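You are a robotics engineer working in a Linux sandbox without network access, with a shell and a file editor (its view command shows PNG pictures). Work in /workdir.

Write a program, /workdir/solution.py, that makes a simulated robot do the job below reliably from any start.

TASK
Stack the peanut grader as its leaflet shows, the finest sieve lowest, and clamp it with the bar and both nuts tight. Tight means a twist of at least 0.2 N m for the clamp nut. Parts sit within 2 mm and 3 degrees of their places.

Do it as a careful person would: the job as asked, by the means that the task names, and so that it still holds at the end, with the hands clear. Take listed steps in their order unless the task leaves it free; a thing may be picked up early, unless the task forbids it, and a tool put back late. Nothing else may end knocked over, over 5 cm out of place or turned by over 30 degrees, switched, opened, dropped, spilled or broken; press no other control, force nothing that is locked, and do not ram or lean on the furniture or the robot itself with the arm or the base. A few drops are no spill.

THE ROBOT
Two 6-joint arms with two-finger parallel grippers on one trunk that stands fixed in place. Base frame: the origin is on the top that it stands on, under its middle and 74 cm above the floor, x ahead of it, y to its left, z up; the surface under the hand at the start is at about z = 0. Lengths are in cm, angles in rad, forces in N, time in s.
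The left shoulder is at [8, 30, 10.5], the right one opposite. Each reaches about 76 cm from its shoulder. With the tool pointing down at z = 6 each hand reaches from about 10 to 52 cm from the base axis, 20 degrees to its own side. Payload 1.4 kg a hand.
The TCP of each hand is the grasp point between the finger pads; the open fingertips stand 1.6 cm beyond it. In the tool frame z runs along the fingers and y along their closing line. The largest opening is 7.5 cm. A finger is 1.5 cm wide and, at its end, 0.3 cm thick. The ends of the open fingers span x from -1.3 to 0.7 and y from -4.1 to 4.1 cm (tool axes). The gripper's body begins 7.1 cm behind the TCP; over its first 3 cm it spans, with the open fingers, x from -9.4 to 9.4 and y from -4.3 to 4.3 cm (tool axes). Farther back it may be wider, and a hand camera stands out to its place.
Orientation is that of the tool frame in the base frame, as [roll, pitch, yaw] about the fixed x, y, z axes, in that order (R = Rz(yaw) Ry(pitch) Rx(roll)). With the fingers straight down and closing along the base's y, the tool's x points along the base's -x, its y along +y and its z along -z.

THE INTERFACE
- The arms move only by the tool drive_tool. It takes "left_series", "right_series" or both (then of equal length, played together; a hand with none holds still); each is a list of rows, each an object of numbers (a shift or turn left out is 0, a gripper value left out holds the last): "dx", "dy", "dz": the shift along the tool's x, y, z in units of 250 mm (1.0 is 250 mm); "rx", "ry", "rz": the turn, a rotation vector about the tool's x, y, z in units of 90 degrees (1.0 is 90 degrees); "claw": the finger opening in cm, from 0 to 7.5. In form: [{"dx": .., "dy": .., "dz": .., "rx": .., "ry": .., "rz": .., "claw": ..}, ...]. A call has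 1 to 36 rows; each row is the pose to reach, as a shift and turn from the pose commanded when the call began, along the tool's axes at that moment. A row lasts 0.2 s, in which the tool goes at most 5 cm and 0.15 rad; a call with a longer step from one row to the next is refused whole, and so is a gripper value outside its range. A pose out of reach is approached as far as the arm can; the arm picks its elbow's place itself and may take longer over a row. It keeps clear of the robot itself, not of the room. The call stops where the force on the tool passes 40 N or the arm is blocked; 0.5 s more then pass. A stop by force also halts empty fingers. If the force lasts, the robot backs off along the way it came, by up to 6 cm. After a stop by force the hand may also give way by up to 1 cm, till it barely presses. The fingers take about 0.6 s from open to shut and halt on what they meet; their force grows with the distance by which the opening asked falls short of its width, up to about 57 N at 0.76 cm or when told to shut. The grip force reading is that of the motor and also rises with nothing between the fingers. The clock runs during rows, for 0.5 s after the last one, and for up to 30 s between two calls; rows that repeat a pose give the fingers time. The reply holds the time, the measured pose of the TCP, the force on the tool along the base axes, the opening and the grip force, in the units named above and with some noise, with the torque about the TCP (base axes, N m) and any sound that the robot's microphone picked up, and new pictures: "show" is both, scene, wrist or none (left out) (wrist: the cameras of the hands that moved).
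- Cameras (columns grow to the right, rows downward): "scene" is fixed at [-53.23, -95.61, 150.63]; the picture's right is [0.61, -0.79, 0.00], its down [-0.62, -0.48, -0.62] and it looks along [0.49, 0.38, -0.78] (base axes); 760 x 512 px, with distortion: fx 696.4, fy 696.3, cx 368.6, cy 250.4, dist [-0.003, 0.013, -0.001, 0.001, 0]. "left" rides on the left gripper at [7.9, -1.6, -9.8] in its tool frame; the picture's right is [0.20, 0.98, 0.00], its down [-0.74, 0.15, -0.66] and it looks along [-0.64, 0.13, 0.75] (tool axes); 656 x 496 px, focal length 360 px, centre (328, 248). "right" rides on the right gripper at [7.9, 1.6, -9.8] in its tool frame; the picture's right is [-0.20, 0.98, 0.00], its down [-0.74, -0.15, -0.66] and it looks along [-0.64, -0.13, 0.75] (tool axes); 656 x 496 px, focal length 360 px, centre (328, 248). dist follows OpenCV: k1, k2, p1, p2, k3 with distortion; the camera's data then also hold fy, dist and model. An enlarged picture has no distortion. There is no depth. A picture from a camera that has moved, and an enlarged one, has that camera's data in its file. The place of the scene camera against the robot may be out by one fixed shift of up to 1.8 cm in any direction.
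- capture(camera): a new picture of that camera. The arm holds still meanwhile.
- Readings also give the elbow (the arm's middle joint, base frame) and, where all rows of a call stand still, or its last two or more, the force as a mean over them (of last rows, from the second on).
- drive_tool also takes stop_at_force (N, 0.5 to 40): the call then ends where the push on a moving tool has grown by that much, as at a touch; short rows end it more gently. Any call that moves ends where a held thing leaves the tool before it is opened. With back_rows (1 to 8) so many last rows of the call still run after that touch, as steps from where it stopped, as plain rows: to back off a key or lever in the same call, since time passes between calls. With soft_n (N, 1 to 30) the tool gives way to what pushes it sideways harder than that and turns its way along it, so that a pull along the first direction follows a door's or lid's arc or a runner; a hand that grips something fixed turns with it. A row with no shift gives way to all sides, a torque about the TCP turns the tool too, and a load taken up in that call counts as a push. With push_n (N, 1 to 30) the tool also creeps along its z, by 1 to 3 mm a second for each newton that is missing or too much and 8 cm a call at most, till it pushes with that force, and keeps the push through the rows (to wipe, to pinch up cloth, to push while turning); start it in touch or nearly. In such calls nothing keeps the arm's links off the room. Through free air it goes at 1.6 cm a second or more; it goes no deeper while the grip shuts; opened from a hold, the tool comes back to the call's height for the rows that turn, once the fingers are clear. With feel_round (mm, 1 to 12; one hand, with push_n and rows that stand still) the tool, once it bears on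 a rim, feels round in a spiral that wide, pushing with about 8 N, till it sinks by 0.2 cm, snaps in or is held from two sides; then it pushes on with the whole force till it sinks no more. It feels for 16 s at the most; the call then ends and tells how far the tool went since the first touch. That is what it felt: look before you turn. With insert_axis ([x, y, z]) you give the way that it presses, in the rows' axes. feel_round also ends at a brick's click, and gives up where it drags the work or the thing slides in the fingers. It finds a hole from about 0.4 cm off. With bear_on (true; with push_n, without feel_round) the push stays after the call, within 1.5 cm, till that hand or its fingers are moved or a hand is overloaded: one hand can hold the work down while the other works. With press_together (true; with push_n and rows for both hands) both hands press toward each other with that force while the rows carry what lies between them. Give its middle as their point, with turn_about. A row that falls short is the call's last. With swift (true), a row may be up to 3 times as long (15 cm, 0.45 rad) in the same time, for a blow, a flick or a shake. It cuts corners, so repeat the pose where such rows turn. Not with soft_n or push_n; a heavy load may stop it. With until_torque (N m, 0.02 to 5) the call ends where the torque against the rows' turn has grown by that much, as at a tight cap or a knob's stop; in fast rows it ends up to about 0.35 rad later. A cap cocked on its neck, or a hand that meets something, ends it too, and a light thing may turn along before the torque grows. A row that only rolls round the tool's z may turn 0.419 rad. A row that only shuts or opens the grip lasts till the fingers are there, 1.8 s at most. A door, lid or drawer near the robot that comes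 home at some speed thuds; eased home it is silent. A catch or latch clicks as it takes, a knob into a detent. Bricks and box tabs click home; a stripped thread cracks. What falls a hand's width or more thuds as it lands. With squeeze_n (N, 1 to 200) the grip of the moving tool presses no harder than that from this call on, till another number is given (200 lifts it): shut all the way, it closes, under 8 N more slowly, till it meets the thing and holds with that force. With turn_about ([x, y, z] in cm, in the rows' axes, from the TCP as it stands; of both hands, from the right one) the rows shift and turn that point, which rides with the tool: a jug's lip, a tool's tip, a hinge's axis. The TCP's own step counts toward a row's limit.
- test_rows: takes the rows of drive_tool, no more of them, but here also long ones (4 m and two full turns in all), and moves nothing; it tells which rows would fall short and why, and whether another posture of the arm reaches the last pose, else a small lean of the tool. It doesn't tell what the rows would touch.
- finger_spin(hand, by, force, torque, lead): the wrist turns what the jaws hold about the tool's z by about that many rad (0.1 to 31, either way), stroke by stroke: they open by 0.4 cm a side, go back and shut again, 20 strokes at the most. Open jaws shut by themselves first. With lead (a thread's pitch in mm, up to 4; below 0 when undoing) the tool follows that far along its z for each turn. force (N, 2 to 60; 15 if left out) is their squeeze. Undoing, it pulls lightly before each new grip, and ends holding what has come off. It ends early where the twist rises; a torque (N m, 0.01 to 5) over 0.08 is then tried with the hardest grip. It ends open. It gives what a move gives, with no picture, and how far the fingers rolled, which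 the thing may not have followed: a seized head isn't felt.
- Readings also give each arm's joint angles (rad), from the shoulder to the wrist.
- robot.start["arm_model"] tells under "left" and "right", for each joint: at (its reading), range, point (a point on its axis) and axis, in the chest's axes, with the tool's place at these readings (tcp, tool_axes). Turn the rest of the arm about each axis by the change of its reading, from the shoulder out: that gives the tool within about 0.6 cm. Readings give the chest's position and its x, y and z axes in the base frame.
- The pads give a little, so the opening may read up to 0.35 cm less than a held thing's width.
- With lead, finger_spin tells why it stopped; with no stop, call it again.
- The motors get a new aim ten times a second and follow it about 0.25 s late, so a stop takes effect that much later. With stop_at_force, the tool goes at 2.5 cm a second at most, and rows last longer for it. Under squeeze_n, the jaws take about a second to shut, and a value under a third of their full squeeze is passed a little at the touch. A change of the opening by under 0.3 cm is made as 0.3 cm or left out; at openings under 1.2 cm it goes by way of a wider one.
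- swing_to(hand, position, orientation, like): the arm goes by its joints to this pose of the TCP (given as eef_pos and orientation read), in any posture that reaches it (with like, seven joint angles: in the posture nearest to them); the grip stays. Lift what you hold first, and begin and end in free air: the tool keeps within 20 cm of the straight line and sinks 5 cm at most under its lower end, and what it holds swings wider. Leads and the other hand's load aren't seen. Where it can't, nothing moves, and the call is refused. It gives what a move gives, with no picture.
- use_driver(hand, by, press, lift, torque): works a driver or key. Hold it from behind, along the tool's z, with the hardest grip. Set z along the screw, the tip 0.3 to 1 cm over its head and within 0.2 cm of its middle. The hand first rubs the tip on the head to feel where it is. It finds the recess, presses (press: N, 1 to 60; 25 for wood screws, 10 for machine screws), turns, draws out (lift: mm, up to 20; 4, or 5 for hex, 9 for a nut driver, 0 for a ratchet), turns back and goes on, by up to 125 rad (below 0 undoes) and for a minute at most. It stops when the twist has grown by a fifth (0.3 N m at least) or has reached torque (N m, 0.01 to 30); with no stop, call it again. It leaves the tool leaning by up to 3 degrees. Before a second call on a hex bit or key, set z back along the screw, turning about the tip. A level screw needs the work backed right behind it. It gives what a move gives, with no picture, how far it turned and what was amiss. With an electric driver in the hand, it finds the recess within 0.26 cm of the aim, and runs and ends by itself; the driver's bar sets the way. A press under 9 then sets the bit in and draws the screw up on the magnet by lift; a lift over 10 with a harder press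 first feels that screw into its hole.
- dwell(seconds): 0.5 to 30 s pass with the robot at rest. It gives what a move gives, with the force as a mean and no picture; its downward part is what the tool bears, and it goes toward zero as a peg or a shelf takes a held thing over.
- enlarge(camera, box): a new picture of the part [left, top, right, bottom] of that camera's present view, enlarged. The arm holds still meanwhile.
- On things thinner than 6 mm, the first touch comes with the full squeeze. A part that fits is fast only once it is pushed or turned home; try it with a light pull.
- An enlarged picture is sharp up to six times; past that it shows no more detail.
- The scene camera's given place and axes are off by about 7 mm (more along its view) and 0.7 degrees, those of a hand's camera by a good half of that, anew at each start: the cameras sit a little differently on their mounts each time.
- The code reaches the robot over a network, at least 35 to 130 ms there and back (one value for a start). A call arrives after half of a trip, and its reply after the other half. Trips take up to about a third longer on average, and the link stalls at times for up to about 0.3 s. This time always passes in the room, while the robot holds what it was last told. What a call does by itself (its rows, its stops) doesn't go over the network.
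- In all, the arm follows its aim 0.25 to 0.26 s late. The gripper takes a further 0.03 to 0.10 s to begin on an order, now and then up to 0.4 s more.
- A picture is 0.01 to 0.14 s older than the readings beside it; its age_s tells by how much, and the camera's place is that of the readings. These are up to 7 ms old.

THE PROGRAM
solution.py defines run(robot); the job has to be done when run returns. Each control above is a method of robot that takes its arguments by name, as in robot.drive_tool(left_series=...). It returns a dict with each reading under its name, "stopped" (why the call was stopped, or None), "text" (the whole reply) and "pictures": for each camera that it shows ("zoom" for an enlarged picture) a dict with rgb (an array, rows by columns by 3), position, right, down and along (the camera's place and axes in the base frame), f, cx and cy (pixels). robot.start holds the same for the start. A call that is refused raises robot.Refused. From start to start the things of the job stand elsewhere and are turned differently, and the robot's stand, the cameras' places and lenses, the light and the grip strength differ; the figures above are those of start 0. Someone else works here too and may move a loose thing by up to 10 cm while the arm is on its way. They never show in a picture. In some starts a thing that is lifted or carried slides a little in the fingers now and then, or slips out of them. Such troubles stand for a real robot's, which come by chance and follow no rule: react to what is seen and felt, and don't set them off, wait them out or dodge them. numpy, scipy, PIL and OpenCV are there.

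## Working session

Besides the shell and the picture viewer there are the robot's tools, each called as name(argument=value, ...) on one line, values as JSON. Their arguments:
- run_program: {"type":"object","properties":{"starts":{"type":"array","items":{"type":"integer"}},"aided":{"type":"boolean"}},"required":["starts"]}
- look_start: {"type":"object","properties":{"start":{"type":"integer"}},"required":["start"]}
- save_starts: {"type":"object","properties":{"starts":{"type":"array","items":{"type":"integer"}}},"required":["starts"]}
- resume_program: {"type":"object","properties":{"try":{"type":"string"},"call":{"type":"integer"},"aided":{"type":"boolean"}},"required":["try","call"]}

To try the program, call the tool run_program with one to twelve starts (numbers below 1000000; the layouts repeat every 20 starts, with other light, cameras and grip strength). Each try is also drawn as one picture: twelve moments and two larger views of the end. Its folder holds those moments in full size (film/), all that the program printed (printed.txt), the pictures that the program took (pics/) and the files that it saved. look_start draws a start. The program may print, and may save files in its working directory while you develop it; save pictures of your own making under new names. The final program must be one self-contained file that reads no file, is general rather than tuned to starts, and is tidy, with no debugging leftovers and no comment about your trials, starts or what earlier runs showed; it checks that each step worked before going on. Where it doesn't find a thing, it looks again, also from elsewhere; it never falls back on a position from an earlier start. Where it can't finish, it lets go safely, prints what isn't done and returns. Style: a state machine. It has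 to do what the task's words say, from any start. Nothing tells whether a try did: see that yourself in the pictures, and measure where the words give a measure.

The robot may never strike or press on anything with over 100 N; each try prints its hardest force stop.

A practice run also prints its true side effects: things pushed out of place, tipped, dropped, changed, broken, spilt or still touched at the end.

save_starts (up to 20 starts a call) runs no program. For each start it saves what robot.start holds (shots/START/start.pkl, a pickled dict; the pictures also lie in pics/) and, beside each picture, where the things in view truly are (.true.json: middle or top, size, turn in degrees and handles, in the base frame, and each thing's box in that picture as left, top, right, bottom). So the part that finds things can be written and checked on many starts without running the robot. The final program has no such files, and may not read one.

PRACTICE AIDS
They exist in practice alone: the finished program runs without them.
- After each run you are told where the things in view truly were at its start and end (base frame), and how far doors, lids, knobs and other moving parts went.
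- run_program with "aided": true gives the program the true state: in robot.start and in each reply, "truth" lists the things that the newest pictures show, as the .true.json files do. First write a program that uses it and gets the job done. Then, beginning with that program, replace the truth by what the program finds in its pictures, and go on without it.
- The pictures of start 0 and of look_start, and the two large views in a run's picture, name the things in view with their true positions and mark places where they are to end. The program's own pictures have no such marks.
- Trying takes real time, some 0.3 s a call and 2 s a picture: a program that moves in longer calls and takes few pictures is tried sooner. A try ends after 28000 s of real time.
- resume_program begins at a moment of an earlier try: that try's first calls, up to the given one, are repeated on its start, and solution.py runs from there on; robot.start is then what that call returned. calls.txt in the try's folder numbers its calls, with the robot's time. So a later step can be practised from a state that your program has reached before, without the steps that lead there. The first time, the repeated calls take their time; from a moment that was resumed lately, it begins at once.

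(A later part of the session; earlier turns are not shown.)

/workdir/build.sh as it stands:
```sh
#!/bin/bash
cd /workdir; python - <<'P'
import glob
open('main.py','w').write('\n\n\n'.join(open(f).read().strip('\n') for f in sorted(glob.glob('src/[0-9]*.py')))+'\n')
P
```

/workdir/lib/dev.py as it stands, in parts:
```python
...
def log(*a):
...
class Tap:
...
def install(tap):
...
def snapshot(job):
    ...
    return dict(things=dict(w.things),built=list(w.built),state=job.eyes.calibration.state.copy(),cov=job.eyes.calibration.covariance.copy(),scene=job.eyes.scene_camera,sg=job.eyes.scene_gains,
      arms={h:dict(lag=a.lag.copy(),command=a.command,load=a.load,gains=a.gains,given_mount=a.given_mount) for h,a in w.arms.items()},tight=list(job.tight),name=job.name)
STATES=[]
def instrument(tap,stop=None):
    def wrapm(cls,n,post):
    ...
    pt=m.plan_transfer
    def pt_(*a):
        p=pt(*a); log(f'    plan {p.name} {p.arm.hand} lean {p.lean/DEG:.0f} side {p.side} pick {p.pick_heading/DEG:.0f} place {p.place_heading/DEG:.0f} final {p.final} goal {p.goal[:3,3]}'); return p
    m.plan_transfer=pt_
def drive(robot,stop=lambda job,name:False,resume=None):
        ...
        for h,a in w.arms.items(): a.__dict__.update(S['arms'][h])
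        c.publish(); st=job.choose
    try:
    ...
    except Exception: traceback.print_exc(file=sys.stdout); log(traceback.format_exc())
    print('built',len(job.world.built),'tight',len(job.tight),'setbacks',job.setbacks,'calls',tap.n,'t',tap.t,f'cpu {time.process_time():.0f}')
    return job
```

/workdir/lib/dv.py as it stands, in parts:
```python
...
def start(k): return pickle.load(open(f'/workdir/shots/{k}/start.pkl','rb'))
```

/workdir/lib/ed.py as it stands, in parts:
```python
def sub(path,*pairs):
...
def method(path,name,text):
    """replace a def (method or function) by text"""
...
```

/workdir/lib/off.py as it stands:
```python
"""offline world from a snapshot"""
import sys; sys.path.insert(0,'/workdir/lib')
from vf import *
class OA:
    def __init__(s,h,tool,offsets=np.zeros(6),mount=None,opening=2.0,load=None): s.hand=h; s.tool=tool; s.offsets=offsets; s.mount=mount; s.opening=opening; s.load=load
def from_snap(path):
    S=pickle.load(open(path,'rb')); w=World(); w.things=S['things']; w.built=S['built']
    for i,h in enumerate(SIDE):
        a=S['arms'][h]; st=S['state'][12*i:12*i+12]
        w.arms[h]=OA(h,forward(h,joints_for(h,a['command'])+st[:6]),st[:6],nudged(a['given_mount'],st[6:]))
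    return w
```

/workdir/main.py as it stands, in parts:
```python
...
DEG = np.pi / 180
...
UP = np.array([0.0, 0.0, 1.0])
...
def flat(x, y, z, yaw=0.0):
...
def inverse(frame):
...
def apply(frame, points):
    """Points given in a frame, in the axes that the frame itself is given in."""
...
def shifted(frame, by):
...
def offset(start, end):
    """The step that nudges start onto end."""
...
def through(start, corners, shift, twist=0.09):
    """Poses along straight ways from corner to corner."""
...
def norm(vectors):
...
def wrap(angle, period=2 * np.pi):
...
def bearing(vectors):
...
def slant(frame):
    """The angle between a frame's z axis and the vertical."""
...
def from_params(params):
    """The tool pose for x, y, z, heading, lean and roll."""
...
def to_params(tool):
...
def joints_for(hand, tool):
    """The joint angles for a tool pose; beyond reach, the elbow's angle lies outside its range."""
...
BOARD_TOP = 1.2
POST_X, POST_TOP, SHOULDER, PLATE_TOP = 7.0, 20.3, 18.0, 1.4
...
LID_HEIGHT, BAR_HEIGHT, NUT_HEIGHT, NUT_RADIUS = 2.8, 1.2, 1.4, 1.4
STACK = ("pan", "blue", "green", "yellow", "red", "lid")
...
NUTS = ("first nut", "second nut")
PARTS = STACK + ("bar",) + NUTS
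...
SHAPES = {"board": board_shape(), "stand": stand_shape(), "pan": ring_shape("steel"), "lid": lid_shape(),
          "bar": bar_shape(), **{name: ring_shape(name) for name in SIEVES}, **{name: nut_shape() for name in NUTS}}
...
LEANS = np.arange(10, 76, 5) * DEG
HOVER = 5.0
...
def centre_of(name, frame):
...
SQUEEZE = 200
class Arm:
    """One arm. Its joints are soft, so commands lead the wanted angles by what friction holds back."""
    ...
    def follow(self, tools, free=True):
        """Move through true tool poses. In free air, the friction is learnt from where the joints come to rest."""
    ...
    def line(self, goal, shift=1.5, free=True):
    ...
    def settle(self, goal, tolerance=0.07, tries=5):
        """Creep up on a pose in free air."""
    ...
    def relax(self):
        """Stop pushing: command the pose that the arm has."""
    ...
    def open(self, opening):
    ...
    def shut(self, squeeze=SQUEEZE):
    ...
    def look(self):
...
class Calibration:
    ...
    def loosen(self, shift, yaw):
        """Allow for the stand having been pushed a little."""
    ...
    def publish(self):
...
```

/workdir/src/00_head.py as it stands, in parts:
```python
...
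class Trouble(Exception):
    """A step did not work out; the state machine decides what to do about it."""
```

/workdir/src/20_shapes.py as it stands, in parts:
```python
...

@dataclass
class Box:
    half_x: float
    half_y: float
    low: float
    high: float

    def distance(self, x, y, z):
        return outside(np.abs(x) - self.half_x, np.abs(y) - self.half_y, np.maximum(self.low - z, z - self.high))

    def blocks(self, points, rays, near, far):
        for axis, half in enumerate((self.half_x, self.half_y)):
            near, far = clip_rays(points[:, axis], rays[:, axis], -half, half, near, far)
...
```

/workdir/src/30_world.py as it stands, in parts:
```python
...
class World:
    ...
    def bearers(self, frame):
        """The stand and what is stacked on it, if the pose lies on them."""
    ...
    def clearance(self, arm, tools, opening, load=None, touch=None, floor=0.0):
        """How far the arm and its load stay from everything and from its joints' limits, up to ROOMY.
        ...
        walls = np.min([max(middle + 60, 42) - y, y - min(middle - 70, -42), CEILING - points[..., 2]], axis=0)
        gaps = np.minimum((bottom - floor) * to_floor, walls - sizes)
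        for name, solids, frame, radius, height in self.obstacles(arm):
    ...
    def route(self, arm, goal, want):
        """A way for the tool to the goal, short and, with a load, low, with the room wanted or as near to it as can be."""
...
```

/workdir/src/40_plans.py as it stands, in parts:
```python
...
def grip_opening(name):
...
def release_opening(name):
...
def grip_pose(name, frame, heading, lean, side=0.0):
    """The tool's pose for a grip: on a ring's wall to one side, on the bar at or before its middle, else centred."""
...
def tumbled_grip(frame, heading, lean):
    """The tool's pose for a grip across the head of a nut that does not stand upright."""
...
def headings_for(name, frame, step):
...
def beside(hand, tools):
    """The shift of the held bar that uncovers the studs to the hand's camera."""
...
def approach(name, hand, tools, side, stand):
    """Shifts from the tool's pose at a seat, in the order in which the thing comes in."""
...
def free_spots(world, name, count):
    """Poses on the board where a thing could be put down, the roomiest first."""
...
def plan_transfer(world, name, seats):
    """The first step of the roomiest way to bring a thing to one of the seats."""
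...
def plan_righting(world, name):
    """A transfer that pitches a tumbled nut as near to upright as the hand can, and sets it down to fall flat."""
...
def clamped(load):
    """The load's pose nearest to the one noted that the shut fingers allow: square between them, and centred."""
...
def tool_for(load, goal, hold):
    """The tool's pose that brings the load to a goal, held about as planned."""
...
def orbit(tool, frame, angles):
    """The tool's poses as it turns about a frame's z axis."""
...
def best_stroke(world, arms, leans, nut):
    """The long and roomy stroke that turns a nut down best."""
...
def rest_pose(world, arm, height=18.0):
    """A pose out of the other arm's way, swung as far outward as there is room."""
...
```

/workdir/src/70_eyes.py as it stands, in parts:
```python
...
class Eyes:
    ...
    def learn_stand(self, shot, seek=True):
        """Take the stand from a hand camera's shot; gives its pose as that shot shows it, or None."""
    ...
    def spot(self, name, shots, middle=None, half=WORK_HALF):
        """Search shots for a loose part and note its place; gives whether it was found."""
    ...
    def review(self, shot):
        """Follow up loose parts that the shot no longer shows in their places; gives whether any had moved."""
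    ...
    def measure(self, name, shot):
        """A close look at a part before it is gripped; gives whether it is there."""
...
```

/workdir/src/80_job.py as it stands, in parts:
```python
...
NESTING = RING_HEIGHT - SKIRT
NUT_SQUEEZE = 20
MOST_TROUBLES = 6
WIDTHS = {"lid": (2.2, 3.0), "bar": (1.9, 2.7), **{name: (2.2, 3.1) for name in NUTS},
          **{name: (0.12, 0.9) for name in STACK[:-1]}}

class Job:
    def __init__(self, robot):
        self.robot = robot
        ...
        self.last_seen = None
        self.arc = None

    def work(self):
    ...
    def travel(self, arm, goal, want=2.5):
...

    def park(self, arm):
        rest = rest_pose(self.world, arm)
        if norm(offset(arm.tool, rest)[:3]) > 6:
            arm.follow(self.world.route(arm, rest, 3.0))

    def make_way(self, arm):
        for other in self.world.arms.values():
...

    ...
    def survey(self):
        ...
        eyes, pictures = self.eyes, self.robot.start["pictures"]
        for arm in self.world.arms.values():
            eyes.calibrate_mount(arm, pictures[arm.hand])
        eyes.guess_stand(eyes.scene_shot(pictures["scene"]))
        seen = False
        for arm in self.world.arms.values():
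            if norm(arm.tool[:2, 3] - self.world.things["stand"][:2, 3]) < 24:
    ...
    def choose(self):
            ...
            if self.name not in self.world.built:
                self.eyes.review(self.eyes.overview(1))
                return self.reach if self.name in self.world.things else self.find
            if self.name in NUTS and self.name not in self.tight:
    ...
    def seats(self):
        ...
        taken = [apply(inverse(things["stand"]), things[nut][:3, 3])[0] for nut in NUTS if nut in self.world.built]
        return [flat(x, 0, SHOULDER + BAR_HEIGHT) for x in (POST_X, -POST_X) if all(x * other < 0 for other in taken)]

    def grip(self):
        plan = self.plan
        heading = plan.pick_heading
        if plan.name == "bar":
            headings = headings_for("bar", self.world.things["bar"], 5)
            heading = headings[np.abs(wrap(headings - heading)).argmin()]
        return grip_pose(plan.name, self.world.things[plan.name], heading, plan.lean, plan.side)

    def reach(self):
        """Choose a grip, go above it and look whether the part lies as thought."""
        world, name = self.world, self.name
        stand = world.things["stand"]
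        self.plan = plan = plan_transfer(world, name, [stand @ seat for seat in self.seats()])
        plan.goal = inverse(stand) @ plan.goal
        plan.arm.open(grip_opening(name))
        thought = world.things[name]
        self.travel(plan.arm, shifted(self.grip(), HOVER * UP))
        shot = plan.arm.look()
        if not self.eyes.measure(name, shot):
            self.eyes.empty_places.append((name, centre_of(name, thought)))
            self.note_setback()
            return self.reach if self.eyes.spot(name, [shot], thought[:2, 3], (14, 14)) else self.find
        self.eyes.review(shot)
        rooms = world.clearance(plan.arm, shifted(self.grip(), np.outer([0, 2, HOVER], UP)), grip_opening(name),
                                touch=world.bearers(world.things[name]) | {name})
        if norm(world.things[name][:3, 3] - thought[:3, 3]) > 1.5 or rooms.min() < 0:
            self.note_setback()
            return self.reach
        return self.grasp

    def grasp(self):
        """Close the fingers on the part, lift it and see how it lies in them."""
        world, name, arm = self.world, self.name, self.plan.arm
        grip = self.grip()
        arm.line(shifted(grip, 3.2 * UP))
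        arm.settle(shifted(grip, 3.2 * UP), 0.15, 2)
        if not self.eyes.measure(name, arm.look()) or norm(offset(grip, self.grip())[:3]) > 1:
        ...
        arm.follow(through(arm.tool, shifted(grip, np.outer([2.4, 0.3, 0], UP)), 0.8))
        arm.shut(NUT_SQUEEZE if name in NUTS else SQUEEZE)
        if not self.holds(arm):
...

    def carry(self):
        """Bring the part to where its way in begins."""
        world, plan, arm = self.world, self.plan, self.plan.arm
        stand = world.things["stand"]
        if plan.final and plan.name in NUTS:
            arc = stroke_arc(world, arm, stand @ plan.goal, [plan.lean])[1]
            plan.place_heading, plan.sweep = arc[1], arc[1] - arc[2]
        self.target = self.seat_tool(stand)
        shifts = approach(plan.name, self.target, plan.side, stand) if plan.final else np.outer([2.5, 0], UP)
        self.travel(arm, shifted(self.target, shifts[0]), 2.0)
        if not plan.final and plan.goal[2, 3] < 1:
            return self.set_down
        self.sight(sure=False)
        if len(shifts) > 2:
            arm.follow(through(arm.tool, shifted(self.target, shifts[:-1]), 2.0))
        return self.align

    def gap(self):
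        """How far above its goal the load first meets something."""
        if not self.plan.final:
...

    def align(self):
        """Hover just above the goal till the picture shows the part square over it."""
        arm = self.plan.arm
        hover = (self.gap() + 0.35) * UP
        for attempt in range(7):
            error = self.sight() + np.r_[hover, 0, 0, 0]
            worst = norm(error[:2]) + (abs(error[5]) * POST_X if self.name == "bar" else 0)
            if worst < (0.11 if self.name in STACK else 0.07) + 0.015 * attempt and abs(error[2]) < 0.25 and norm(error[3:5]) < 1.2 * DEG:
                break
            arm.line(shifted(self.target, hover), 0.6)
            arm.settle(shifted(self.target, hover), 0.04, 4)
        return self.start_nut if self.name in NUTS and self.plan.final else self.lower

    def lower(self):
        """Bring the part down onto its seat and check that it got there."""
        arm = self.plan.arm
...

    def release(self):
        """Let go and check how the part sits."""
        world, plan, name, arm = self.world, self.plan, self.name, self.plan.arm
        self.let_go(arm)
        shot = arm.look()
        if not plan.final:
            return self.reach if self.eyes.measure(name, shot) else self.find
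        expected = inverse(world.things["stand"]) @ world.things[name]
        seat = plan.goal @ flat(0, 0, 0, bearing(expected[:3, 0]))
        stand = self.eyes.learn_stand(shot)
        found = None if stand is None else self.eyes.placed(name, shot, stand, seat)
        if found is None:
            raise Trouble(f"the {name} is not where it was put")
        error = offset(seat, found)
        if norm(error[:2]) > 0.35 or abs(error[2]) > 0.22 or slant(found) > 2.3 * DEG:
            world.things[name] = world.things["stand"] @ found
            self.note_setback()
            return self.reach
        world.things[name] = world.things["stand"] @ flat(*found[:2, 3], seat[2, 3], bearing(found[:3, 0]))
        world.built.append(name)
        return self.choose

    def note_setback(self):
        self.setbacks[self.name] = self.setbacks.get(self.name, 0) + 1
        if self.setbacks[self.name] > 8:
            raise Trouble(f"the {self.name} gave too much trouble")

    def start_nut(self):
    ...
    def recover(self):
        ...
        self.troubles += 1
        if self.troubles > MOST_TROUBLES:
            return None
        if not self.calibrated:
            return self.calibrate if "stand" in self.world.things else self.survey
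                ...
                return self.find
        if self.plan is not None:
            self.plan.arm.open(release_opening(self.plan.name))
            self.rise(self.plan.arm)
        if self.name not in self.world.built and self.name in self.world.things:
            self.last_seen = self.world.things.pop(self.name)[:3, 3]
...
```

```bash
cd /workdir; PYTHONPATH=lib python - <<'P'
from ed import *
J='80_job'
sub(J,'''NUT_SQUEEZE = 20
MOST_TROUBLES = 6
''','''NUT_SEAT, THREAD_PITCH = SHOULDER + BAR_HEIGHT, 0.125
NUT_SQUEEZES = (20, 35, 50, SQUEEZE)
TIGHT_TWIST = 0.33
MOST_TROUBLES, MOST_SETBACKS, MOST_STROKES = 25, 14, 150
''','''class Job:
''','''@dataclass
class Spin:
    """How the turning of a nut stands. Idle is the twist that a stroke reads with nothing in the fingers."""
    stroke: Stroke
    idle: float
    drift: np.ndarray
    turned: float = 0.0
    level: int = 0


class Job:
''','''        self.arc = None
''','''        self.spin = None
        self.strokes = 0
''','''        return [flat(x, 0, SHOULDER + BAR_HEIGHT) for x''','''        return [flat(x, 0, NUT_SEAT) for x''')
method(J,'grip','''
    def grip(self):
        plan = self.plan
        frame, heading = self.world.things[plan.name], plan.heading
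        if slant(frame) > TUMBLED:
            return tumbled_grip(frame, heading, plan.lean)
        if plan.name == "bar":
            headings = headings_for("bar", frame, 5)
            heading = headings[np.abs(wrap(headings - heading)).argmin()]
        return grip_pose(plan.name, frame, heading, plan.lean, plan.side)
''')
method(J,'reach','''
    def reach(self):
        """Choose a grip, go above it and look whether the part lies as thought."""
        world, name = self.world, self.name
        stand, thought = world.things["stand"], world.things[name]
        self.park_both()
        if slant(thought) < TUMBLED:
            plan = plan_transfer(world, name, [stand @ seat for seat in self.seats()])
        elif name in NUTS:
            plan = plan_righting(world, name)
        else:
            raise Trouble(f"the {name} has fallen over")
        self.plan, plan.goal = plan, inverse(stand) @ plan.goal
        plan.arm.open(grip_opening(name))
        self.travel(plan.arm, shifted(self.grip(), HOVER * UP))
        shot = plan.arm.look()
        if not self.eyes.measure(name, shot):
            self.eyes.empty_places.append((name, centre_of(name, thought)))
            self.note_setback()
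            return self.reach if self.eyes.spot(name, [shot], thought[:2, 3], (14, 14)) else self.find
        self.eyes.review(shot)
        frame = world.things[name]
        rooms = world.clearance(plan.arm, shifted(self.grip(), DESCENT), grip_opening(name), touch=world.bearers(frame) | {name})
        if norm(frame[:3, 3] - thought[:3, 3]) > 1.5 or frame[:3, 2] @ thought[:3, 2] < np.cos(20 * DEG) or rooms.min() < 0:
            self.note_setback()
            return self.reach
        return self.grasp
''')
sub(J,'''    def make_way(self, arm):''','''    def park_both(self):
        for arm in sorted(self.world.arms.values(), key=lambda arm: abs(arm.tool[1, 3])):
            self.park(arm)

    def make_way(self, arm):''',
'''        for arm in self.world.arms.values():
            self.park(arm)
        for shot in self.shots:''','''        self.park_both()
        for shot in self.shots:''',
'''        for arm in self.world.arms.values():
            self.park(arm)
        overview = eyes.overview()
        eyes.review''','''        self.park_both()
        overview = eyes.overview()
        eyes.review''',
'''                self.eyes.review(self.eyes.overview(1))
''','''                self.park_both()
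                self.eyes.review(self.eyes.overview(1))
''','NUT_SQUEEZE if name in NUTS','NUT_SQUEEZES[0] if name in NUTS',
'''        plan = self.plan
        goal = stand @ plan.goal
        return tool_for(plan.arm.load, goal, grip_pose(plan.name, goal, plan.place_heading, plan.lean, plan.side))
''','''        return tool_for(self.plan.arm.load, stand @ self.plan.goal, self.plan.hold)
''')
method(J,'carry','''
    def carry(self):
        """Bring the part to where its way in begins."""
        world, plan, arm = self.world, self.plan, self.plan.arm
        stand = world.things["stand"]
        goal = stand @ plan.goal
        if plan.final and plan.name in NUTS:
            stroke = best_stroke(world, [arm], [plan.lean], shifted(goal, UP))
            self.spin, plan.hold = Spin(stroke, 0.0, np.zeros(3)), inverse(goal) @ stroke.tools(goal)[0]
        self.target = self.seat_tool(stand)
        shifts = approach(plan.name, arm.hand, self.target, plan.side, stand) if plan.final else np.outer([2.5, 0], UP)
        self.travel(arm, shifted(self.target, shifts[0]), 2.0)
        if not plan.final and plan.goal[2, 3] < SHOULDER / 2:
            return self.set_down
        self.sight(sure=False)
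        if plan.final and plan.name in STACK:
            arm.follow(through(arm.tool, shifted(self.target, shifts[:-1]), 2.0))
        return self.align
''')
method(J,'align','''
    def align(self):
        """Hover just above the goal till the picture shows the part square over it, or the bar beside it."""
        arm, name = self.plan.arm, self.name
        on_studs = self.plan.final and name not in STACK
        hover = (self.gap() + 0.35) * UP + (on_studs and name == "bar") * beside(arm.hand, self.target)
        tolerance = 0.07 if on_studs and name in NUTS else 0.12
        for attempt in range(7):
            error = self.sight() + np.r_[hover, 0, 0, 0]
            if norm(error[:2]) < tolerance + 0.015 * attempt and abs(error[2]) < 0.25 and norm(error[3:]) < 1.2 * DEG:
                break
            arm.line(shifted(self.target, hover), 0.6)
            arm.settle(shifted(self.target, hover), 0.04, 4)
        return self.lower if not on_studs else self.thread if name == "bar" else self.start_nut
''')
sub(J,'''        self.note_setback()
        arm.line(shifted(arm.tool, (self.gap() + 0.5 + error[2]) * UP), 0.5)
        return self.align
''','''        return self.try_again(error)

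    def try_again(self, error):
        """Lift a part that did not go in clear of its seat."""
        self.note_setback()
        rise = self.gap() + 0.5 + error[2] + SHAPES[self.name].radius * norm(error[3:5])
        self.plan.arm.line(shifted(self.plan.arm.tool, max(rise, 0.5) * UP), 0.5)
        return self.align

    def thread(self):
        """Move the bar over the studs and let it down in steps, as long as both its ends follow."""
        arm, gap = self.plan.arm, self.gap()
        for _ in range(3):
            arm.line(shifted(self.target, (gap + 0.35) * UP), 0.6)
            arm.settle(shifted(self.target, (gap + 0.35) * UP), 0.04, 5)
            error = self.sight(sure=False)
            if norm(error[:2]) + POST_X * abs(error[5]) < 0.13:
                break
        self.eyes.calibration.loosen(0.05, 0.3 * DEG)
        for height in (gap - 0.55, gap - 1.1, 0.6, 0.0):
            arm.line(shifted(self.target, height * UP), 0.2, free=False)
            error = self.sight(sure=False)
            if POST_X * norm(error[3:5]) - error[2] > max(height, 0.2) + 0.4:
                return self.try_again(error)
        return self.release
''')
method(J,'release','''
    def release(self):
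        """Let go and check how the part sits."""
        world, plan, name, arm = self.world, self.plan, self.name, self.plan.arm
        self.let_go(arm)
        shot = arm.look()
        if not plan.final:
            if slant(plan.goal) > 0.01:
                self.note_setback()
                world.things[name] = flat(*centre_of(name, world.things[name])[:2], BOARD_TOP)
            self.last_seen = world.things[name][:3, 3]
            return self.reach if self.eyes.measure(name, shot) else self.find
        expected = inverse(world.things["stand"]) @ world.things[name]
        seat = plan.goal @ flat(0, 0, (expected[2, 3] - NUT_SEAT) * (name in NUTS), bearing(expected[:3, 0]))
        stand = self.eyes.learn_stand(shot)
        found = None if stand is None else self.eyes.placed(name, shot, stand, seat)
        if found is None:
            raise Trouble(f"the {name} is not where it was put")
        error = offset(seat, found)
        if norm(error[:2]) > 0.35 or abs(error[2]) > 0.25 or slant(found) > (10 if name in NUTS else 2.3) * DEG:
            world.things[name] = world.things["stand"] @ found
            self.note_setback()
            return self.reach
        world.things[name] = world.things["stand"] @ flat(*found[:2, 3], seat[2, 3], bearing(found[:3, 0]))
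        world.built.append(name)
        return self.choose
''')
sub(J,'self.setbacks[self.name] > 8','self.setbacks[self.name] > MOST_SETBACKS')
method(J,'start_nut','''
    # ----- the nuts

    def start_nut(self):
        """Press the nut onto the stud's tip and, if it sinks onto it, give it its first stroke."""
        arm, stroke = self.plan.arm, self.spin.stroke
        pressed = shifted(self.target, (self.gap() - 0.6) * UP)
        turning = orbit(pressed, self.target @ arm.load.frame, np.arange(0, stroke.last - stroke.first, -4 * DEG))
        arm.line(pressed, 0.2, free=False)
        arm.follow(turning[:4], free=False)
        self.eyes.calibration.loosen(0.05, 0.3 * DEG)
        error = self.sight()
        if -error[2] > self.gap() - 0.17 or norm(error[:2]) > 0.3:
            return self.try_again(error)
        arm.follow(turning[4:], free=False)
        return self.release

    def see_nut(self, arm):
        """The nut's pose on its stud as this hand's camera shows it; a nut that has come off is a trouble."""
        world, name = self.world, self.name
        shot = arm.look()
        stand = self.eyes.learn_stand(shot)
        if stand is None:
            raise Trouble("the stand is out of sight")
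        x, _, height = apply(inverse(world.things["stand"]), world.things[name][:3, 3])
        found = self.eyes.placed(name, shot, stand, flat(np.sign(x) * POST_X, 0, height))
        if found is None or norm(found[:2, 3] - [np.sign(x) * POST_X, 0]) > 0.5:
            world.built.remove(name)
            raise Trouble(f"the {name} is not on its stud")
        seat = flat(np.sign(x) * POST_X, 0, max(NUT_SEAT, 0.5 * (height + found[2, 3])))
        world.things[name] = world.things["stand"] @ seat
        return stand @ seat

    def take_nut(self):
        """Bring the open fingers round the nut and go through a stroke with them, to learn its idle twist."""
        world = self.world
        self.park_both()
        stroke = best_stroke(world, world.arms.values(), LEANS[3:9], world.things[self.name])
        arm = stroke.arm
        arm.open(release_opening(self.name))
        self.travel(arm, shifted(stroke.tools(world.things[self.name])[0], 2.5 * UP), 2.0)
        arm.follow(through(arm.tool, shifted(stroke.tools(self.see_nut(arm))[0], np.outer([2, 0], UP)), 0.8))
        at_first = self.see_nut(arm)
        arm.follow(stroke.tools(at_first))
        idle = arm.twist
        at_last = self.see_nut(arm)
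        self.spin = Spin(stroke, idle, at_last[:3, 3] - at_first[:3, 3])
        arm.follow(stroke.tools(at_first)[::-1])
        return self.turn_nut

    def turn_nut(self):
        """One stroke. Once the nut is down, the grip gets harder from stroke to stroke till the twist is enough."""
        spin, stroke, arm = self.spin, self.spin.stroke, self.spin.stroke.arm
        self.strokes += 1
        if self.strokes > MOST_STROKES:
            self.trouble = f"the {self.name} does not get tight"
            return self.finish
        nut = self.see_nut(arm)
        standing, tools = self.world.things[self.name][2, 3] - BOARD_TOP - NUT_SEAT, stroke.tools(nut)
        arm.line(tools[0])
        arm.settle(tools[0], 0.12, 3)
        arm.shut(NUT_SQUEEZES[spin.level])
        if not self.holds(arm):
            raise Trouble(f"the fingers missed the {self.name}")
        shifts = np.outer(np.linspace(0, 1, len(tools)), spin.drift)
        press = min(0.5, 0.2 + 0.02 * spin.turned) if standing > 0.6 else 0.0
        arm.follow(shifted(tools, shifts - press * UP), free=False)
        twist = arm.twist - spin.idle
        arm.relax()
        arm.open(release_opening(self.name))
        spin.turned += stroke.first - stroke.last
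        self.eyes.calibration.loosen(0.03, 0.2 * DEG)
        if twist > TIGHT_TWIST and standing < 0.2:
            self.see_nut(arm)
            self.tight.append(self.name)
            arm.line(shifted(arm.tool, 2.5 * UP))
            return self.choose
        if twist > 0.12 or standing < 0.03:
            spin.level = min(spin.level + 1, len(NUT_SQUEEZES) - 1)
        arm.follow(shifted(tools, shifts)[::-1])
        return self.turn_nut

    # ----- troubles, and the end
''')
sub(J,'''        if self.troubles > MOST_TROUBLES:
            return None
''','''        if self.troubles > MOST_TROUBLES:
            return self.finish if self.troubles < MOST_TROUBLES + 3 else self.report
''','''        if self.plan is not None:
            self.plan.arm.open(release_opening(self.plan.name))
            self.rise(self.plan.arm)
''','''        for arm in self.world.arms.values():
            if self.name is not None and not self.is_parked(arm):
                arm.open(release_opening(self.name))
                self.rise(arm)
''','''    def park(self, arm):
        rest = rest_pose(self.world, arm)
        if norm(offset(arm.tool, rest)[:3]) > 6:
            arm.follow(self.world.route(arm, rest, 3.0))
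''','''    def is_parked(self, arm):
        return norm(offset(arm.tool, rest_pose(self.world, arm))[:3]) < 6

    def park(self, arm):
        if not self.is_parked(arm):
            arm.follow(self.world.route(arm, rest_pose(self.world, arm), 3.0))
''')
open('src/80_job.py','a').write('''
    def finish(self):
        """Put down whatever is still held and take the hands clear."""
        for arm in self.world.arms.values():
            if arm.load is not None:
                name, hold = arm.load.name, inverse(arm.load.frame)
                spots = np.array(free_spots(self.world, name, 20))
                tools = (spots[:, None] @ flat(0, 0, 0, np.arange(24) * np.pi / 12) @ hold).reshape(-1, 4, 4)
                tool = tools[self.world.clearance(arm, shifted(tools, 2.5 * UP), arm.opening, arm.load).argmax()]
                self.travel(arm, shifted(tool, 2.5 * UP), 2.0)
                arm.line(shifted(tool, -0.3 * UP), 0.6, free=False)
                self.let_go(arm)
        self.park_both()
        return self.report

    def report(self):
        undone = [f"the {name} is not in its place" for name in PARTS if name not in self.world.built]
        undone += [f"the {name} is not tight" for name in NUTS if name not in self.tight]
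        print(f"Not done ({self.trouble}): {'; '.join(undone)}." if undone else "The grader is stacked and clamped.")
''')
sub('../lib/dev',"pick {p.pick_heading/DEG:.0f} place {p.place_heading/DEG:.0f} final {p.final} goal {p.goal[:3,3]}'); return p\n    m.plan_transfer=pt_",
"pick {p.heading/DEG:.0f} place {to_params(p.goal@p.hold)[3:5]/DEG} final {p.final} goal {p.goal[:3,3]} slant {slant(p.goal)/DEG:.0f}'); return p\n    m.plan_transfer=pt_; pr=m.plan_righting; m.plan_righting=lambda *a:pt_(*a,f=pr)\n"
"""    bs=m.best_stroke
    def bs_(*a):
        r=bs(*a); log(f'    stroke {r.arm.hand} lean {r.lean/DEG:.0f} {r.first/DEG:.0f}..{r.last/DEG:.0f} merit {r.merit:.1f}'); return r
    m.best_stroke=bs_
    rl=Arm.relax
    def rl_(s):
        log(f'    relax [{tap.n}] twist {s.twist} F {s.reply[s.hand+"_wrist_force"]} grip {s.reply[s.hand+"_grasp_force"]}'); rl(s)
    Arm.relax=rl_
    wrapm(Job,'take_nut',lambda s,r:log(f'    idle {s.spin.idle} drift {s.spin.drift}'))
    sd=Arm.send; se=Arm.settle
    def sd_(s,c,*a,**k):
        q0=s.joints; sd(s,c,*a,**k); MOVES.append((tap.n,s.hand,q0,joints_for(s.hand,np.asarray(c)),s.joints,getattr(s,'aim',None)))
    def se_(s,goal,*a):
        s.aim=joints_for(s.hand,goal)-s.offsets; n=tap.n; e0=offset(s.tool,goal); se(s,goal,*a); s.aim=None; e=offset(s.tool,goal)
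        log(f'        settle {tap.n-n} calls {e0[:3]} -> {e[:3]} {e[3:]/DEG}')
    Arm.send=sd_; Arm.settle=se_""",
"    def pt_(*a):\n        p=pt(*a);","    def pt_(*a,f=pt):\n        p=f(*a);",
"STATES=[]","MOVES=[]",
"    print('built'","    pickle.dump(MOVES,open('moves.pkl','wb'))\n    print('built'",
"        c.publish(); st=job.choose","""        for n in w.built:
            if n in STACK: w.things[n][2,3]=BOARD_TOP+PLATE_TOP+NESTING*STACK.index(n)
        c.publish(); st=job.choose""")
P
./build.sh; python -c "import main"; cat > solution.py <<'P'
import sys; sys.path.insert(0,'/workdir/lib')
from dev import *
def run(robot):
    drive(robot,lambda job,nm: sum(job.setbacks.values())>5 or job.troubles>2,resume='/workdir/runs/018_start19/snap290.pkl')
P
```

```text
(no output)
```

resume_program(try="018_start19", call=290, aided=true)

```text
start 19: the program crashed; ended at 460 s after 0 calls; force stops 0; side effects: none; picture: runs/019_start19/film.png
truly, at the start (base frame, cm): grader stand middle [36.8, -0.4, 11.4], turned -90.0 degrees; catch pan middle [21.8, -20.7, 2.9], turned -26.0 degrees; blue sieve middle [45.3, 33.6, 2.9], turned 139.0 degrees; green sieve middle [49.8, -31.0, 2.9], turned 33.0 degrees; yellow sieve middle [28.3, 16.6, 2.9], turned -90.0 degrees; red sieve middle [24.0, 31.9, 2.9], turned 12.0 degrees; grader lid middle [26.6, -36.5, 2.6], turned -77.0 degrees; clamp bar middle [21.1, 1.0, 1.8], turned 115.0 degrees; clamp nut middle [42.3, 20.0, 1.9], turned 81.0 degrees; clamp nut middle [50.2, -2.9, 1.9], turned 101.0 degrees; peanut grader board middle [36.8, -0.4, 0.6], turned -90.0 degrees; peanut grader leaflet middle [64.4, 0.1, 13.3], turned -90.0 degrees
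truly, at the end (base frame, cm): grader stand middle [36.8, -0.4, 11.4], turned -90.0 degrees; catch pan middle [36.7, -0.5, 4.3], turned 30.0 degrees; blue sieve middle [36.8, -0.4, 7.1], turned 121.0 degrees; green sieve middle [36.8, -0.4, 9.8], turned 127.0 degrees; yellow sieve middle [36.8, -0.3, 12.6], turned -96.0 degrees; red sieve middle [36.9, -0.3, 15.3], turned -47.0 degrees; grader lid middle [36.9, -0.2, 17.8], turned -31.0 degrees; clamp bar middle [21.1, 1.0, 1.8], turned 115.0 degrees; clamp nut middle [42.3, 20.0, 1.9], turned 81.0 degrees; clamp nut middle [50.2, -2.9, 1.9], turned 101.0 degrees; peanut grader board middle [36.8, -0.4, 0.6], turned -90.0 degrees; peanut grader leaflet middle [64.4, 0.1, 13.3], turned -90.0 degrees; lid finial middle [44.0, 1.7, 64.7], turned -90.0 degrees
Traceback (most recent call last):
  File "solution.py", line 4, in run
    drive(robot,lambda job,nm: sum(job.setbacks.values())>5 or job.troubles>2,resume='/workdir/runs/018_start19/snap290.pkl')
    ~~~~~^^^^^^^^^^^^^^^^^^^^^^^^^^^^^^^^^^^^^^^^^^^^^^^^^^^^^^^^^^^^^^^^^^^^^^^^^^^^^^^^^^^^^^^^^^^^^^^^^^^^^^^^^^^^^^^^^^^^
  File "/workdir/lib/dev.py", line 90, in drive
    tap=Tap(robot); install(tap); instrument(tap); job=Job(tap); st=job.survey; seq=[]
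                                                       ~~~^^^^^
  File "/workdir/main.py", line 1580, in __init__
    self.world.arms = {hand: Arm(robot, hand) for hand in SIDE}
                             ~~~^^^^^^^^^^^^^
  File "/workdir/main.py", line 1126, in __init__
    picture = robot.start["pictures"][hand]
              ~~~~~~~~~~~~~~~~~~~~~~~^^^^^^
KeyError: 'left'
```

```bash
cd /workdir; PYTHONPATH=lib python - <<'P'
from ed import *
sub('../lib/dev','''    tap=Tap(robot); install(tap); instrument(tap); job=Job(tap)''','''    tap=Tap(robot)
    if resume: tap.start=dict(robot.start,pictures=pickle.load(open(resume,'rb')).get('pictures') or pickle.load(open('/workdir/shots/19/start.pkl','rb'))['pictures'])
    install(tap); instrument(tap); job=Job(tap)''','''tight=list(job.tight),name=job.name)''','''tight=list(job.tight),name=job.name,pictures={k:dict(p,rgb=p['rgb'] if k=='scene' else p['rgb'][::8,::8]) for k,p in job.robot.start['pictures'].items()})''')
P
./build.sh; python -c "import main; print([n for n in dir(main.Job) if not n.startswith('_')])"; cat solution.py
```

```text
['align', 'calibrate', 'carry', 'choose', 'examine', 'find', 'finish', 'gap', 'grasp', 'grip', 'holds', 'is_parked', 'let_go', 'lower', 'make_way', 'note_setback', 'park', 'park_both', 'reach', 'recover', 'release', 'report', 'rise', 'seat_tool', 'seats', 'see_nut', 'set_down', 'sight', 'start_nut', 'survey', 'take_nut', 'take_stock', 'thread', 'travel', 'try_again', 'turn_nut', 'view', 'work']
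import sys; sys.path.insert(0,'/workdir/lib')
from dev import *
def run(robot):
    drive(robot,lambda job,nm: sum(job.setbacks.values())>5 or job.troubles>2,resume='/workdir/runs/018_start19/snap290.pkl')
```

resume_program(try="018_start19", call=290, aided=true)

```text
start 19: the program ran to its end; ended at 471 s after 4 calls; force stops 0; side effects: none; picture: runs/020_start19/film.png
truly, at the start (base frame, cm): grader stand middle [36.8, -0.4, 11.4], turned -90.0 degrees; catch pan middle [21.8, -20.7, 2.9], turned -26.0 degrees; blue sieve middle [45.3, 33.6, 2.9], turned 139.0 degrees; green sieve middle [49.8, -31.0, 2.9], turned 33.0 degrees; yellow sieve middle [28.3, 16.6, 2.9], turned -90.0 degrees; red sieve middle [24.0, 31.9, 2.9], turned 12.0 degrees; grader lid middle [26.6, -36.5, 2.6], turned -77.0 degrees; clamp bar middle [21.1, 1.0, 1.8], turned 115.0 degrees; clamp nut middle [42.3, 20.0, 1.9], turned 81.0 degrees; clamp nut middle [50.2, -2.9, 1.9], turned 101.0 degrees; peanut grader board middle [36.8, -0.4, 0.6], turned -90.0 degrees; peanut grader leaflet middle [64.4, 0.1, 13.3], turned -90.0 degrees
truly, at the end (base frame, cm): grader stand middle [36.8, -0.4, 11.4], turned -90.0 degrees; catch pan middle [36.7, -0.5, 4.3], turned 30.0 degrees; blue sieve middle [36.8, -0.4, 7.1], turned 121.0 degrees; green sieve middle [36.8, -0.4, 9.8], turned 127.0 degrees; yellow sieve middle [36.8, -0.3, 12.6], turned -96.0 degrees; red sieve middle [36.9, -0.3, 15.3], turned -47.0 degrees; grader lid middle [36.9, -0.2, 17.8], turned -31.0 degrees; clamp bar middle [21.1, 1.0, 1.8], turned 115.0 degrees; clamp nut middle [42.3, 20.0, 1.9], turned 81.0 degrees; clamp nut middle [50.2, -2.9, 1.9], turned 101.0 degrees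; peanut grader board middle [36.8, -0.4, 0.6], turned -90.0 degrees; peanut grader leaflet middle [64.4, 0.1, 13.3], turned -90.0 degrees; lid finial middle [44.0, 1.7, 64.7], turned -90.0 degrees; new year tray board middle [56.0, -15.3, 62.6], turned -90.0 degrees
[0] choose: the right hand finds no free way
[2] choose: the right hand finds no free way
[3] choose: the right hand finds no free way
built 6 tight 0 setbacks {} calls 4 t 471.2 cpu 6
```

```bash
cd /workdir; PYTHONPATH=lib python - <<'P'
from ed import *
sub('../lib/dev','''    rl=Arm.relax
''','''    ro=World.route
    def ro_(s,arm,goal,want):
        try: return ro(s,arm,goal,want)
        except Trouble:
            pickle.dump((s.things,s.built,{h:(a.tool,a.offsets,a.mount,a.opening,a.load) for h,a in s.arms.items()},arm.hand,goal,want),open(f'route{tap.n}.pkl','wb')); raise
    World.route=ro_
    rl=Arm.relax
''')
open('lib/off.py','a').write('''def from_route(path):
    things,built,arms,hand,goal,want=pickle.load(open(path,'rb')); w=World(); w.things=things; w.built=built
    w.arms={h:OA(h,*a) for h,a in arms.items()}; return w,w.arms[hand],goal,want
''')
P
python - <<'P'
import sys; sys.path.insert(0,'lib')
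from off import *
w=from_snap('runs/018_start19/snap290.pkl'); a=w.arms['right']; a.opening=4.2
rest=rest_pose(w,a)
for i in range(3):
    t=time.time()
    try: r=w.route(a,rest,3.0); print(len(r),w.clearance(a,r,4.2),time.time()-t)
    except Trouble as e: print(e)
print(w.clearance(a,np.array([a.tool,rest]),4.2), w.clearance(a,np.array([a.tool,rest]),4.2,floor=2.4))
print(w.clearance(a,from_params(to_params(a.tool)),4.2))
P
cat runs/020*/log.txt; cat runs/020*/calls.txt | tail -5 | cut -c1-300
```

```text
the right hand finds no free way
the right hand finds no free way
the right hand finds no free way
[1.66 4.  ] [1.66 2.1 ]
1.6615811408799108
choose None [0] t=0 cpu=0
  TROUBLE the right hand finds no free way
recover bar [0] t=0 cpu=2
choose bar [2] t=465 cpu=2
  TROUBLE the right hand finds no free way
recover bar [2] t=465 cpu=4
choose bar [3] t=468 cpu=4
  TROUBLE the right hand finds no free way
recover bar [3] t=468 cpu=6
290 459.9 s drive_tool
291 463.4 s drive_tool
292 465.2 s drive_tool
293 468.1 s drive_tool
294 471.2 s drive_tool
```

```bash
cd /workdir; PYTHONPATH=lib python - <<'P'
from ed import *
sub('30_world','(bottom - floor) * to_floor','(bottom - floor * ~is_link) * to_floor')
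P
./build.sh; python - <<'P'
import sys; sys.path.insert(0,'lib')
from off import *
w=from_snap('runs/018_start19/snap290.pkl'); a=w.arms['right']; a.opening=4.2
rest=rest_pose(w,a)
for i in range(3):
    t=time.time()
    try: r=w.route(a,rest,3.0); print(len(r),w.clearance(a,r,4.2),time.time()-t)
    except Trouble as e: print(e)
P
```

```text
28 [3.2  4.   3.24 3.28 3.7  3.46 4.   4.   4.   4.   4.   3.89 3.83 3.84 3.91 4.   4.   4.   4.   4.   4.   4.   4.   4.   4.   4.   4.   4.  ] 0.24249601364135742
27 [2.97 3.58 3.53 3.76 4.   4.   4.   4.   4.   4.   4.   4.   4.   3.9  3.77 3.7  3.67 3.66 3.68 3.71 3.73 3.72 3.67 3.55 3.45 4.   4.  ] 0.19392800331115723
28 [2.98 3.09 4.   3.5  3.19 3.31 3.44 3.58 3.74 3.9  4.   4.   4.   4.   4.   4.   4.   4.   4.   4.   4.   4.   4.   4.   4.   4.   4.   4.  ] 0.20606327056884766
```

resume_program(try="018_start19", call=290, aided=true)

```text
start 19: the program ran to its end; ended at 505 s after 26 calls; force stops 0; side effects: grader bar is still touched; picture: runs/021_start19/film.png
truly, at the start (base frame, cm): grader stand middle [36.8, -0.4, 11.4], turned -90.0 degrees; catch pan middle [21.8, -20.7, 2.9], turned -26.0 degrees; blue sieve middle [45.3, 33.6, 2.9], turned 139.0 degrees; green sieve middle [49.8, -31.0, 2.9], turned 33.0 degrees; yellow sieve middle [28.3, 16.6, 2.9], turned -90.0 degrees; red sieve middle [24.0, 31.9, 2.9], turned 12.0 degrees; grader lid middle [26.6, -36.5, 2.6], turned -77.0 degrees; clamp bar middle [21.1, 1.0, 1.8], turned 115.0 degrees; clamp nut middle [42.3, 20.0, 1.9], turned 81.0 degrees; clamp nut middle [50.2, -2.9, 1.9], turned 101.0 degrees; peanut grader board middle [36.8, -0.4, 0.6], turned -90.0 degrees; peanut grader leaflet middle [64.4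, 0.1, 13.3], turned -90.0 degrees
truly, at the end (base frame, cm): grader stand middle [36.8, -0.4, 11.4], turned -90.0 degrees; catch pan middle [36.7, -0.5, 4.3], turned 30.0 degrees; blue sieve middle [36.8, -0.4, 7.1], turned 121.0 degrees; green sieve middle [36.8, -0.4, 9.8], turned 127.0 degrees; yellow sieve middle [36.8, -0.3, 12.6], turned -96.0 degrees; red sieve middle [36.9, -0.3, 15.3], turned -47.0 degrees; grader lid middle [36.9, -0.2, 17.8], turned -31.0 degrees; clamp bar middle [39.9, -0.3, 25.6], turned 89.0 degrees; clamp nut middle [42.3, 20.0, 1.9], turned 81.0 degrees; clamp nut middle [50.2, -2.9, 1.9], turned 101.0 degrees; peanut grader board middle [36.8, -0.4, 0.6], turned -90.0 degrees; peanut grader leaflet middle [64.4, 0.1, 13.3], turned -90.0 degrees; lid finial middle [44.0, 1.7, 64.7], turned -90.0 degrees; new year tray board middle [56.0, -15.3, 62.6], turned -90.0 degrees
[14] align: the stand is out of sight
[19] align: the stand is out of sight
[24] align: the stand is out of sight
built 6 tight 0 setbacks {} calls 26 t 504.7 cpu 4
```

```bash
cd /workdir; cut -c1-170 runs/021*/log.txt | head -50
```

```text
choose None [0] t=0 cpu=0
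        fit 0 s1 bar ev 1.79 m 0.96 seen 1.00 step [-0.01 -0.05 -0.05] [0.24 0.08 0.24]
        fit 1 s1 first nut ev 1.69 m 0.92 seen 1.00 step [-0.2   0.2   0.04] [0.08 0.18 0.  ]
        fit 2 s1 second nut ev 1.71 m 0.92 seen 1.00 step [-0.12 -0.06  0.01] [ 0.03 -0.02  0.  ]
reach bar [2] t=467 cpu=1
    plan bar left lean 45 side 0.0 pick -63 place [-89.86  45.  ] final True goal [37.08  0.52 19.48] slant 0
        fit 3 s2 bar ev 1.27 m 0.95 seen 0.63 step [-0.1  -0.55  0.22] [1.03 1.81 0.44]
        fit 4 s2 bar ev 1.28 m 0.94 seen 0.63 step [-0.08 -0.61  0.07] [ 1.53 -1.54  0.51]
        fit 5 s2 bar ev 1.27 m 0.96 seen 0.63 step [-0.14 -0.48  0.17] [11.46  3.11  0.62]
        fit 6 s2 bar ev 1.28 m 0.97 seen 0.63 step [ 0.03 -0.06 -0.01] [0.08 0.   0.03]
        fit 7 s2 first nut ev -1.00 m 0.00 seen 0.00 step [0. 0. 0.] [0. 0. 0.]
        fit 8 s2 second nut ev -1.00 m 0.00 seen 0.00 step [0. 0. 0.] [0. 0. 0.]
grasp bar [5] t=476 cpu=1
        settle 0 calls [-0.06  0.1  -0.03] -> [-0.06  0.1  -0.03] [-0.12  0.12  0.16]
        fit 9 s3 bar ev 1.35 m 0.75 seen 0.77 step [0.06 0.12 0.04] [ 0.8  -0.55  0.63]
        fit 10 s3 bar ev 1.33 m 0.88 seen 0.72 step [-0.08  0.43  0.13] [ 3.14 -4.68  0.17]
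        fit 11 s3 bar ev 1.36 m 0.96 seen 0.74 step [0.05 0.22 0.08] [ 9.59  5.77 -0.17]
    shut [9] 2.3
        fit 12 s4 bar ev 1.24 m 0.94 seen 0.64 step [-0.16  0.34 -0.06] [ 0.06 -0.32  0.2 ]
carry bar [11] t=484 cpu=2
        fit 13 s5 bar ev 1.18 m 0.97 seen 0.64 step [0.02 0.01 0.  ] [-0.03 -0.05  0.23]
        fit 14 s5 posts+ ev -0.26 m 0.26 seen 0.30 step [ 0.03  0.34 -0.24] [0.27 0.52 1.65]
    sight [13] [-2.91 -0.7  -4.1 ] [-0.67  0.26 -0.42] load [1.05 0.02 1.62] F [-9.0, 3.5, -9.0] TRUE [-0.6   2.7  23.05] tilt 0
align bar [13] t=490 cpu=2
        fit 15 s6 bar ev 1.20 m 0.97 seen 0.65 step [ 0.02 -0.    0.  ] [-0.01  0.23  0.17]
        fit 16 s6 posts+ ev -0.23 m 0.22 seen 0.33 step [ 0.23  0.15 -0.04] [0.16 0.22 1.1 ]
        fit 17 s6 stand+ ev -0.54 m 0.17 seen 0.19 step [ 0.73  0.91 -0.5 ] [ 3.77 -1.38 -4.49]
        fit 18 s6 stand+ ev -0.49 m 0.17 seen 0.21 step [ 0.02  0.06 -1.32] [ 0.71 -0.    0.78]
  TROUBLE the stand is out of sight
recover bar [14] t=491 cpu=3
        fit 19 s7 bar ev 1.20 m 0.96 seen 0.65 step [ 0.02 -0.01  0.  ] [-0.04  0.28  0.14]
carry bar [16] t=494 cpu=3
        fit 20 s8 bar ev 1.17 m 0.93 seen 0.64 step [0.02 0.   0.  ] [-0.02  0.23  0.12]
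        fit 21 s8 posts+ ev -0.16 m 0.31 seen 0.37 step [-0.04  0.04 -0.19] [0.23 0.15 1.78]
    sight [18] [-2.82 -0.4  -3.25] [-1.09 -1.19 -0.35] load [1.04 0.01 1.62] F [6.6, -2.1, 3.2] TRUE [-0.6   2.8  22.05] tilt 0
align bar [18] t=496 cpu=3
        fit 22 s9 bar ev 1.15 m 0.95 seen 0.64 step [ 0.03  0.01 -0.  ] [0.14 0.35 0.22]
        fit 23 s9 posts+ ev -0.16 m 0.30 seen 0.37 step [-0.06  0.03 -0.16] [0.28 0.19 1.74]
        fit 24 s9 stand+ ev -0.18 m 0.20 seen 0.17 step [ 0.29 -1.22 -3.52] [4.77 1.29 6.7 ]
        fit 25 s9 stand+ ev -0.41 m 0.12 seen 0.22 step [-0.32  0.04 -1.59] [1.91 0.8  0.04]
  TROUBLE the stand is out of sight
recover bar [19] t=497 cpu=3
        fit 26 s10 bar ev 1.16 m 0.92 seen 0.64 step [ 0.02 -0.    0.  ] [-0.05  0.38  0.18]
carry bar [21] t=499 cpu=4
        fit 27 s11 bar ev 1.26 m 0.97 seen 0.65 step [ 0.03 -0.02 -0.01] [-0.05  0.27  0.19]
        fit 28 s11 posts+ ev -0.24 m 0.24 seen 0.35 step [-0.09  0.1  -0.23] [0.22 0.3  1.79]
    sight [23] [-3.11  0.03 -4.65] [ 0.44  1.33 -0.21] load [1.05 0.02 1.63] F [0.8, 1.2, -2.0] TRUE [-0.1   3.1  23.45] tilt 0
align bar [23] t=501 cpu=4
        fit 29 s12 bar ev 1.23 m 0.96 seen 0.65 step [ 0.03 -0.   -0.  ] [-0.01  0.28  0.19]
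        fit 30 s12 posts+ ev -0.31 m 0.23 seen 0.35 step [-0.09 -0.07 -0.22] [0.22 0.3  1.78]
```

```bash
cd /workdir; python lib/vf.py 021 14 21 10 11
```

```text
(no output)
```

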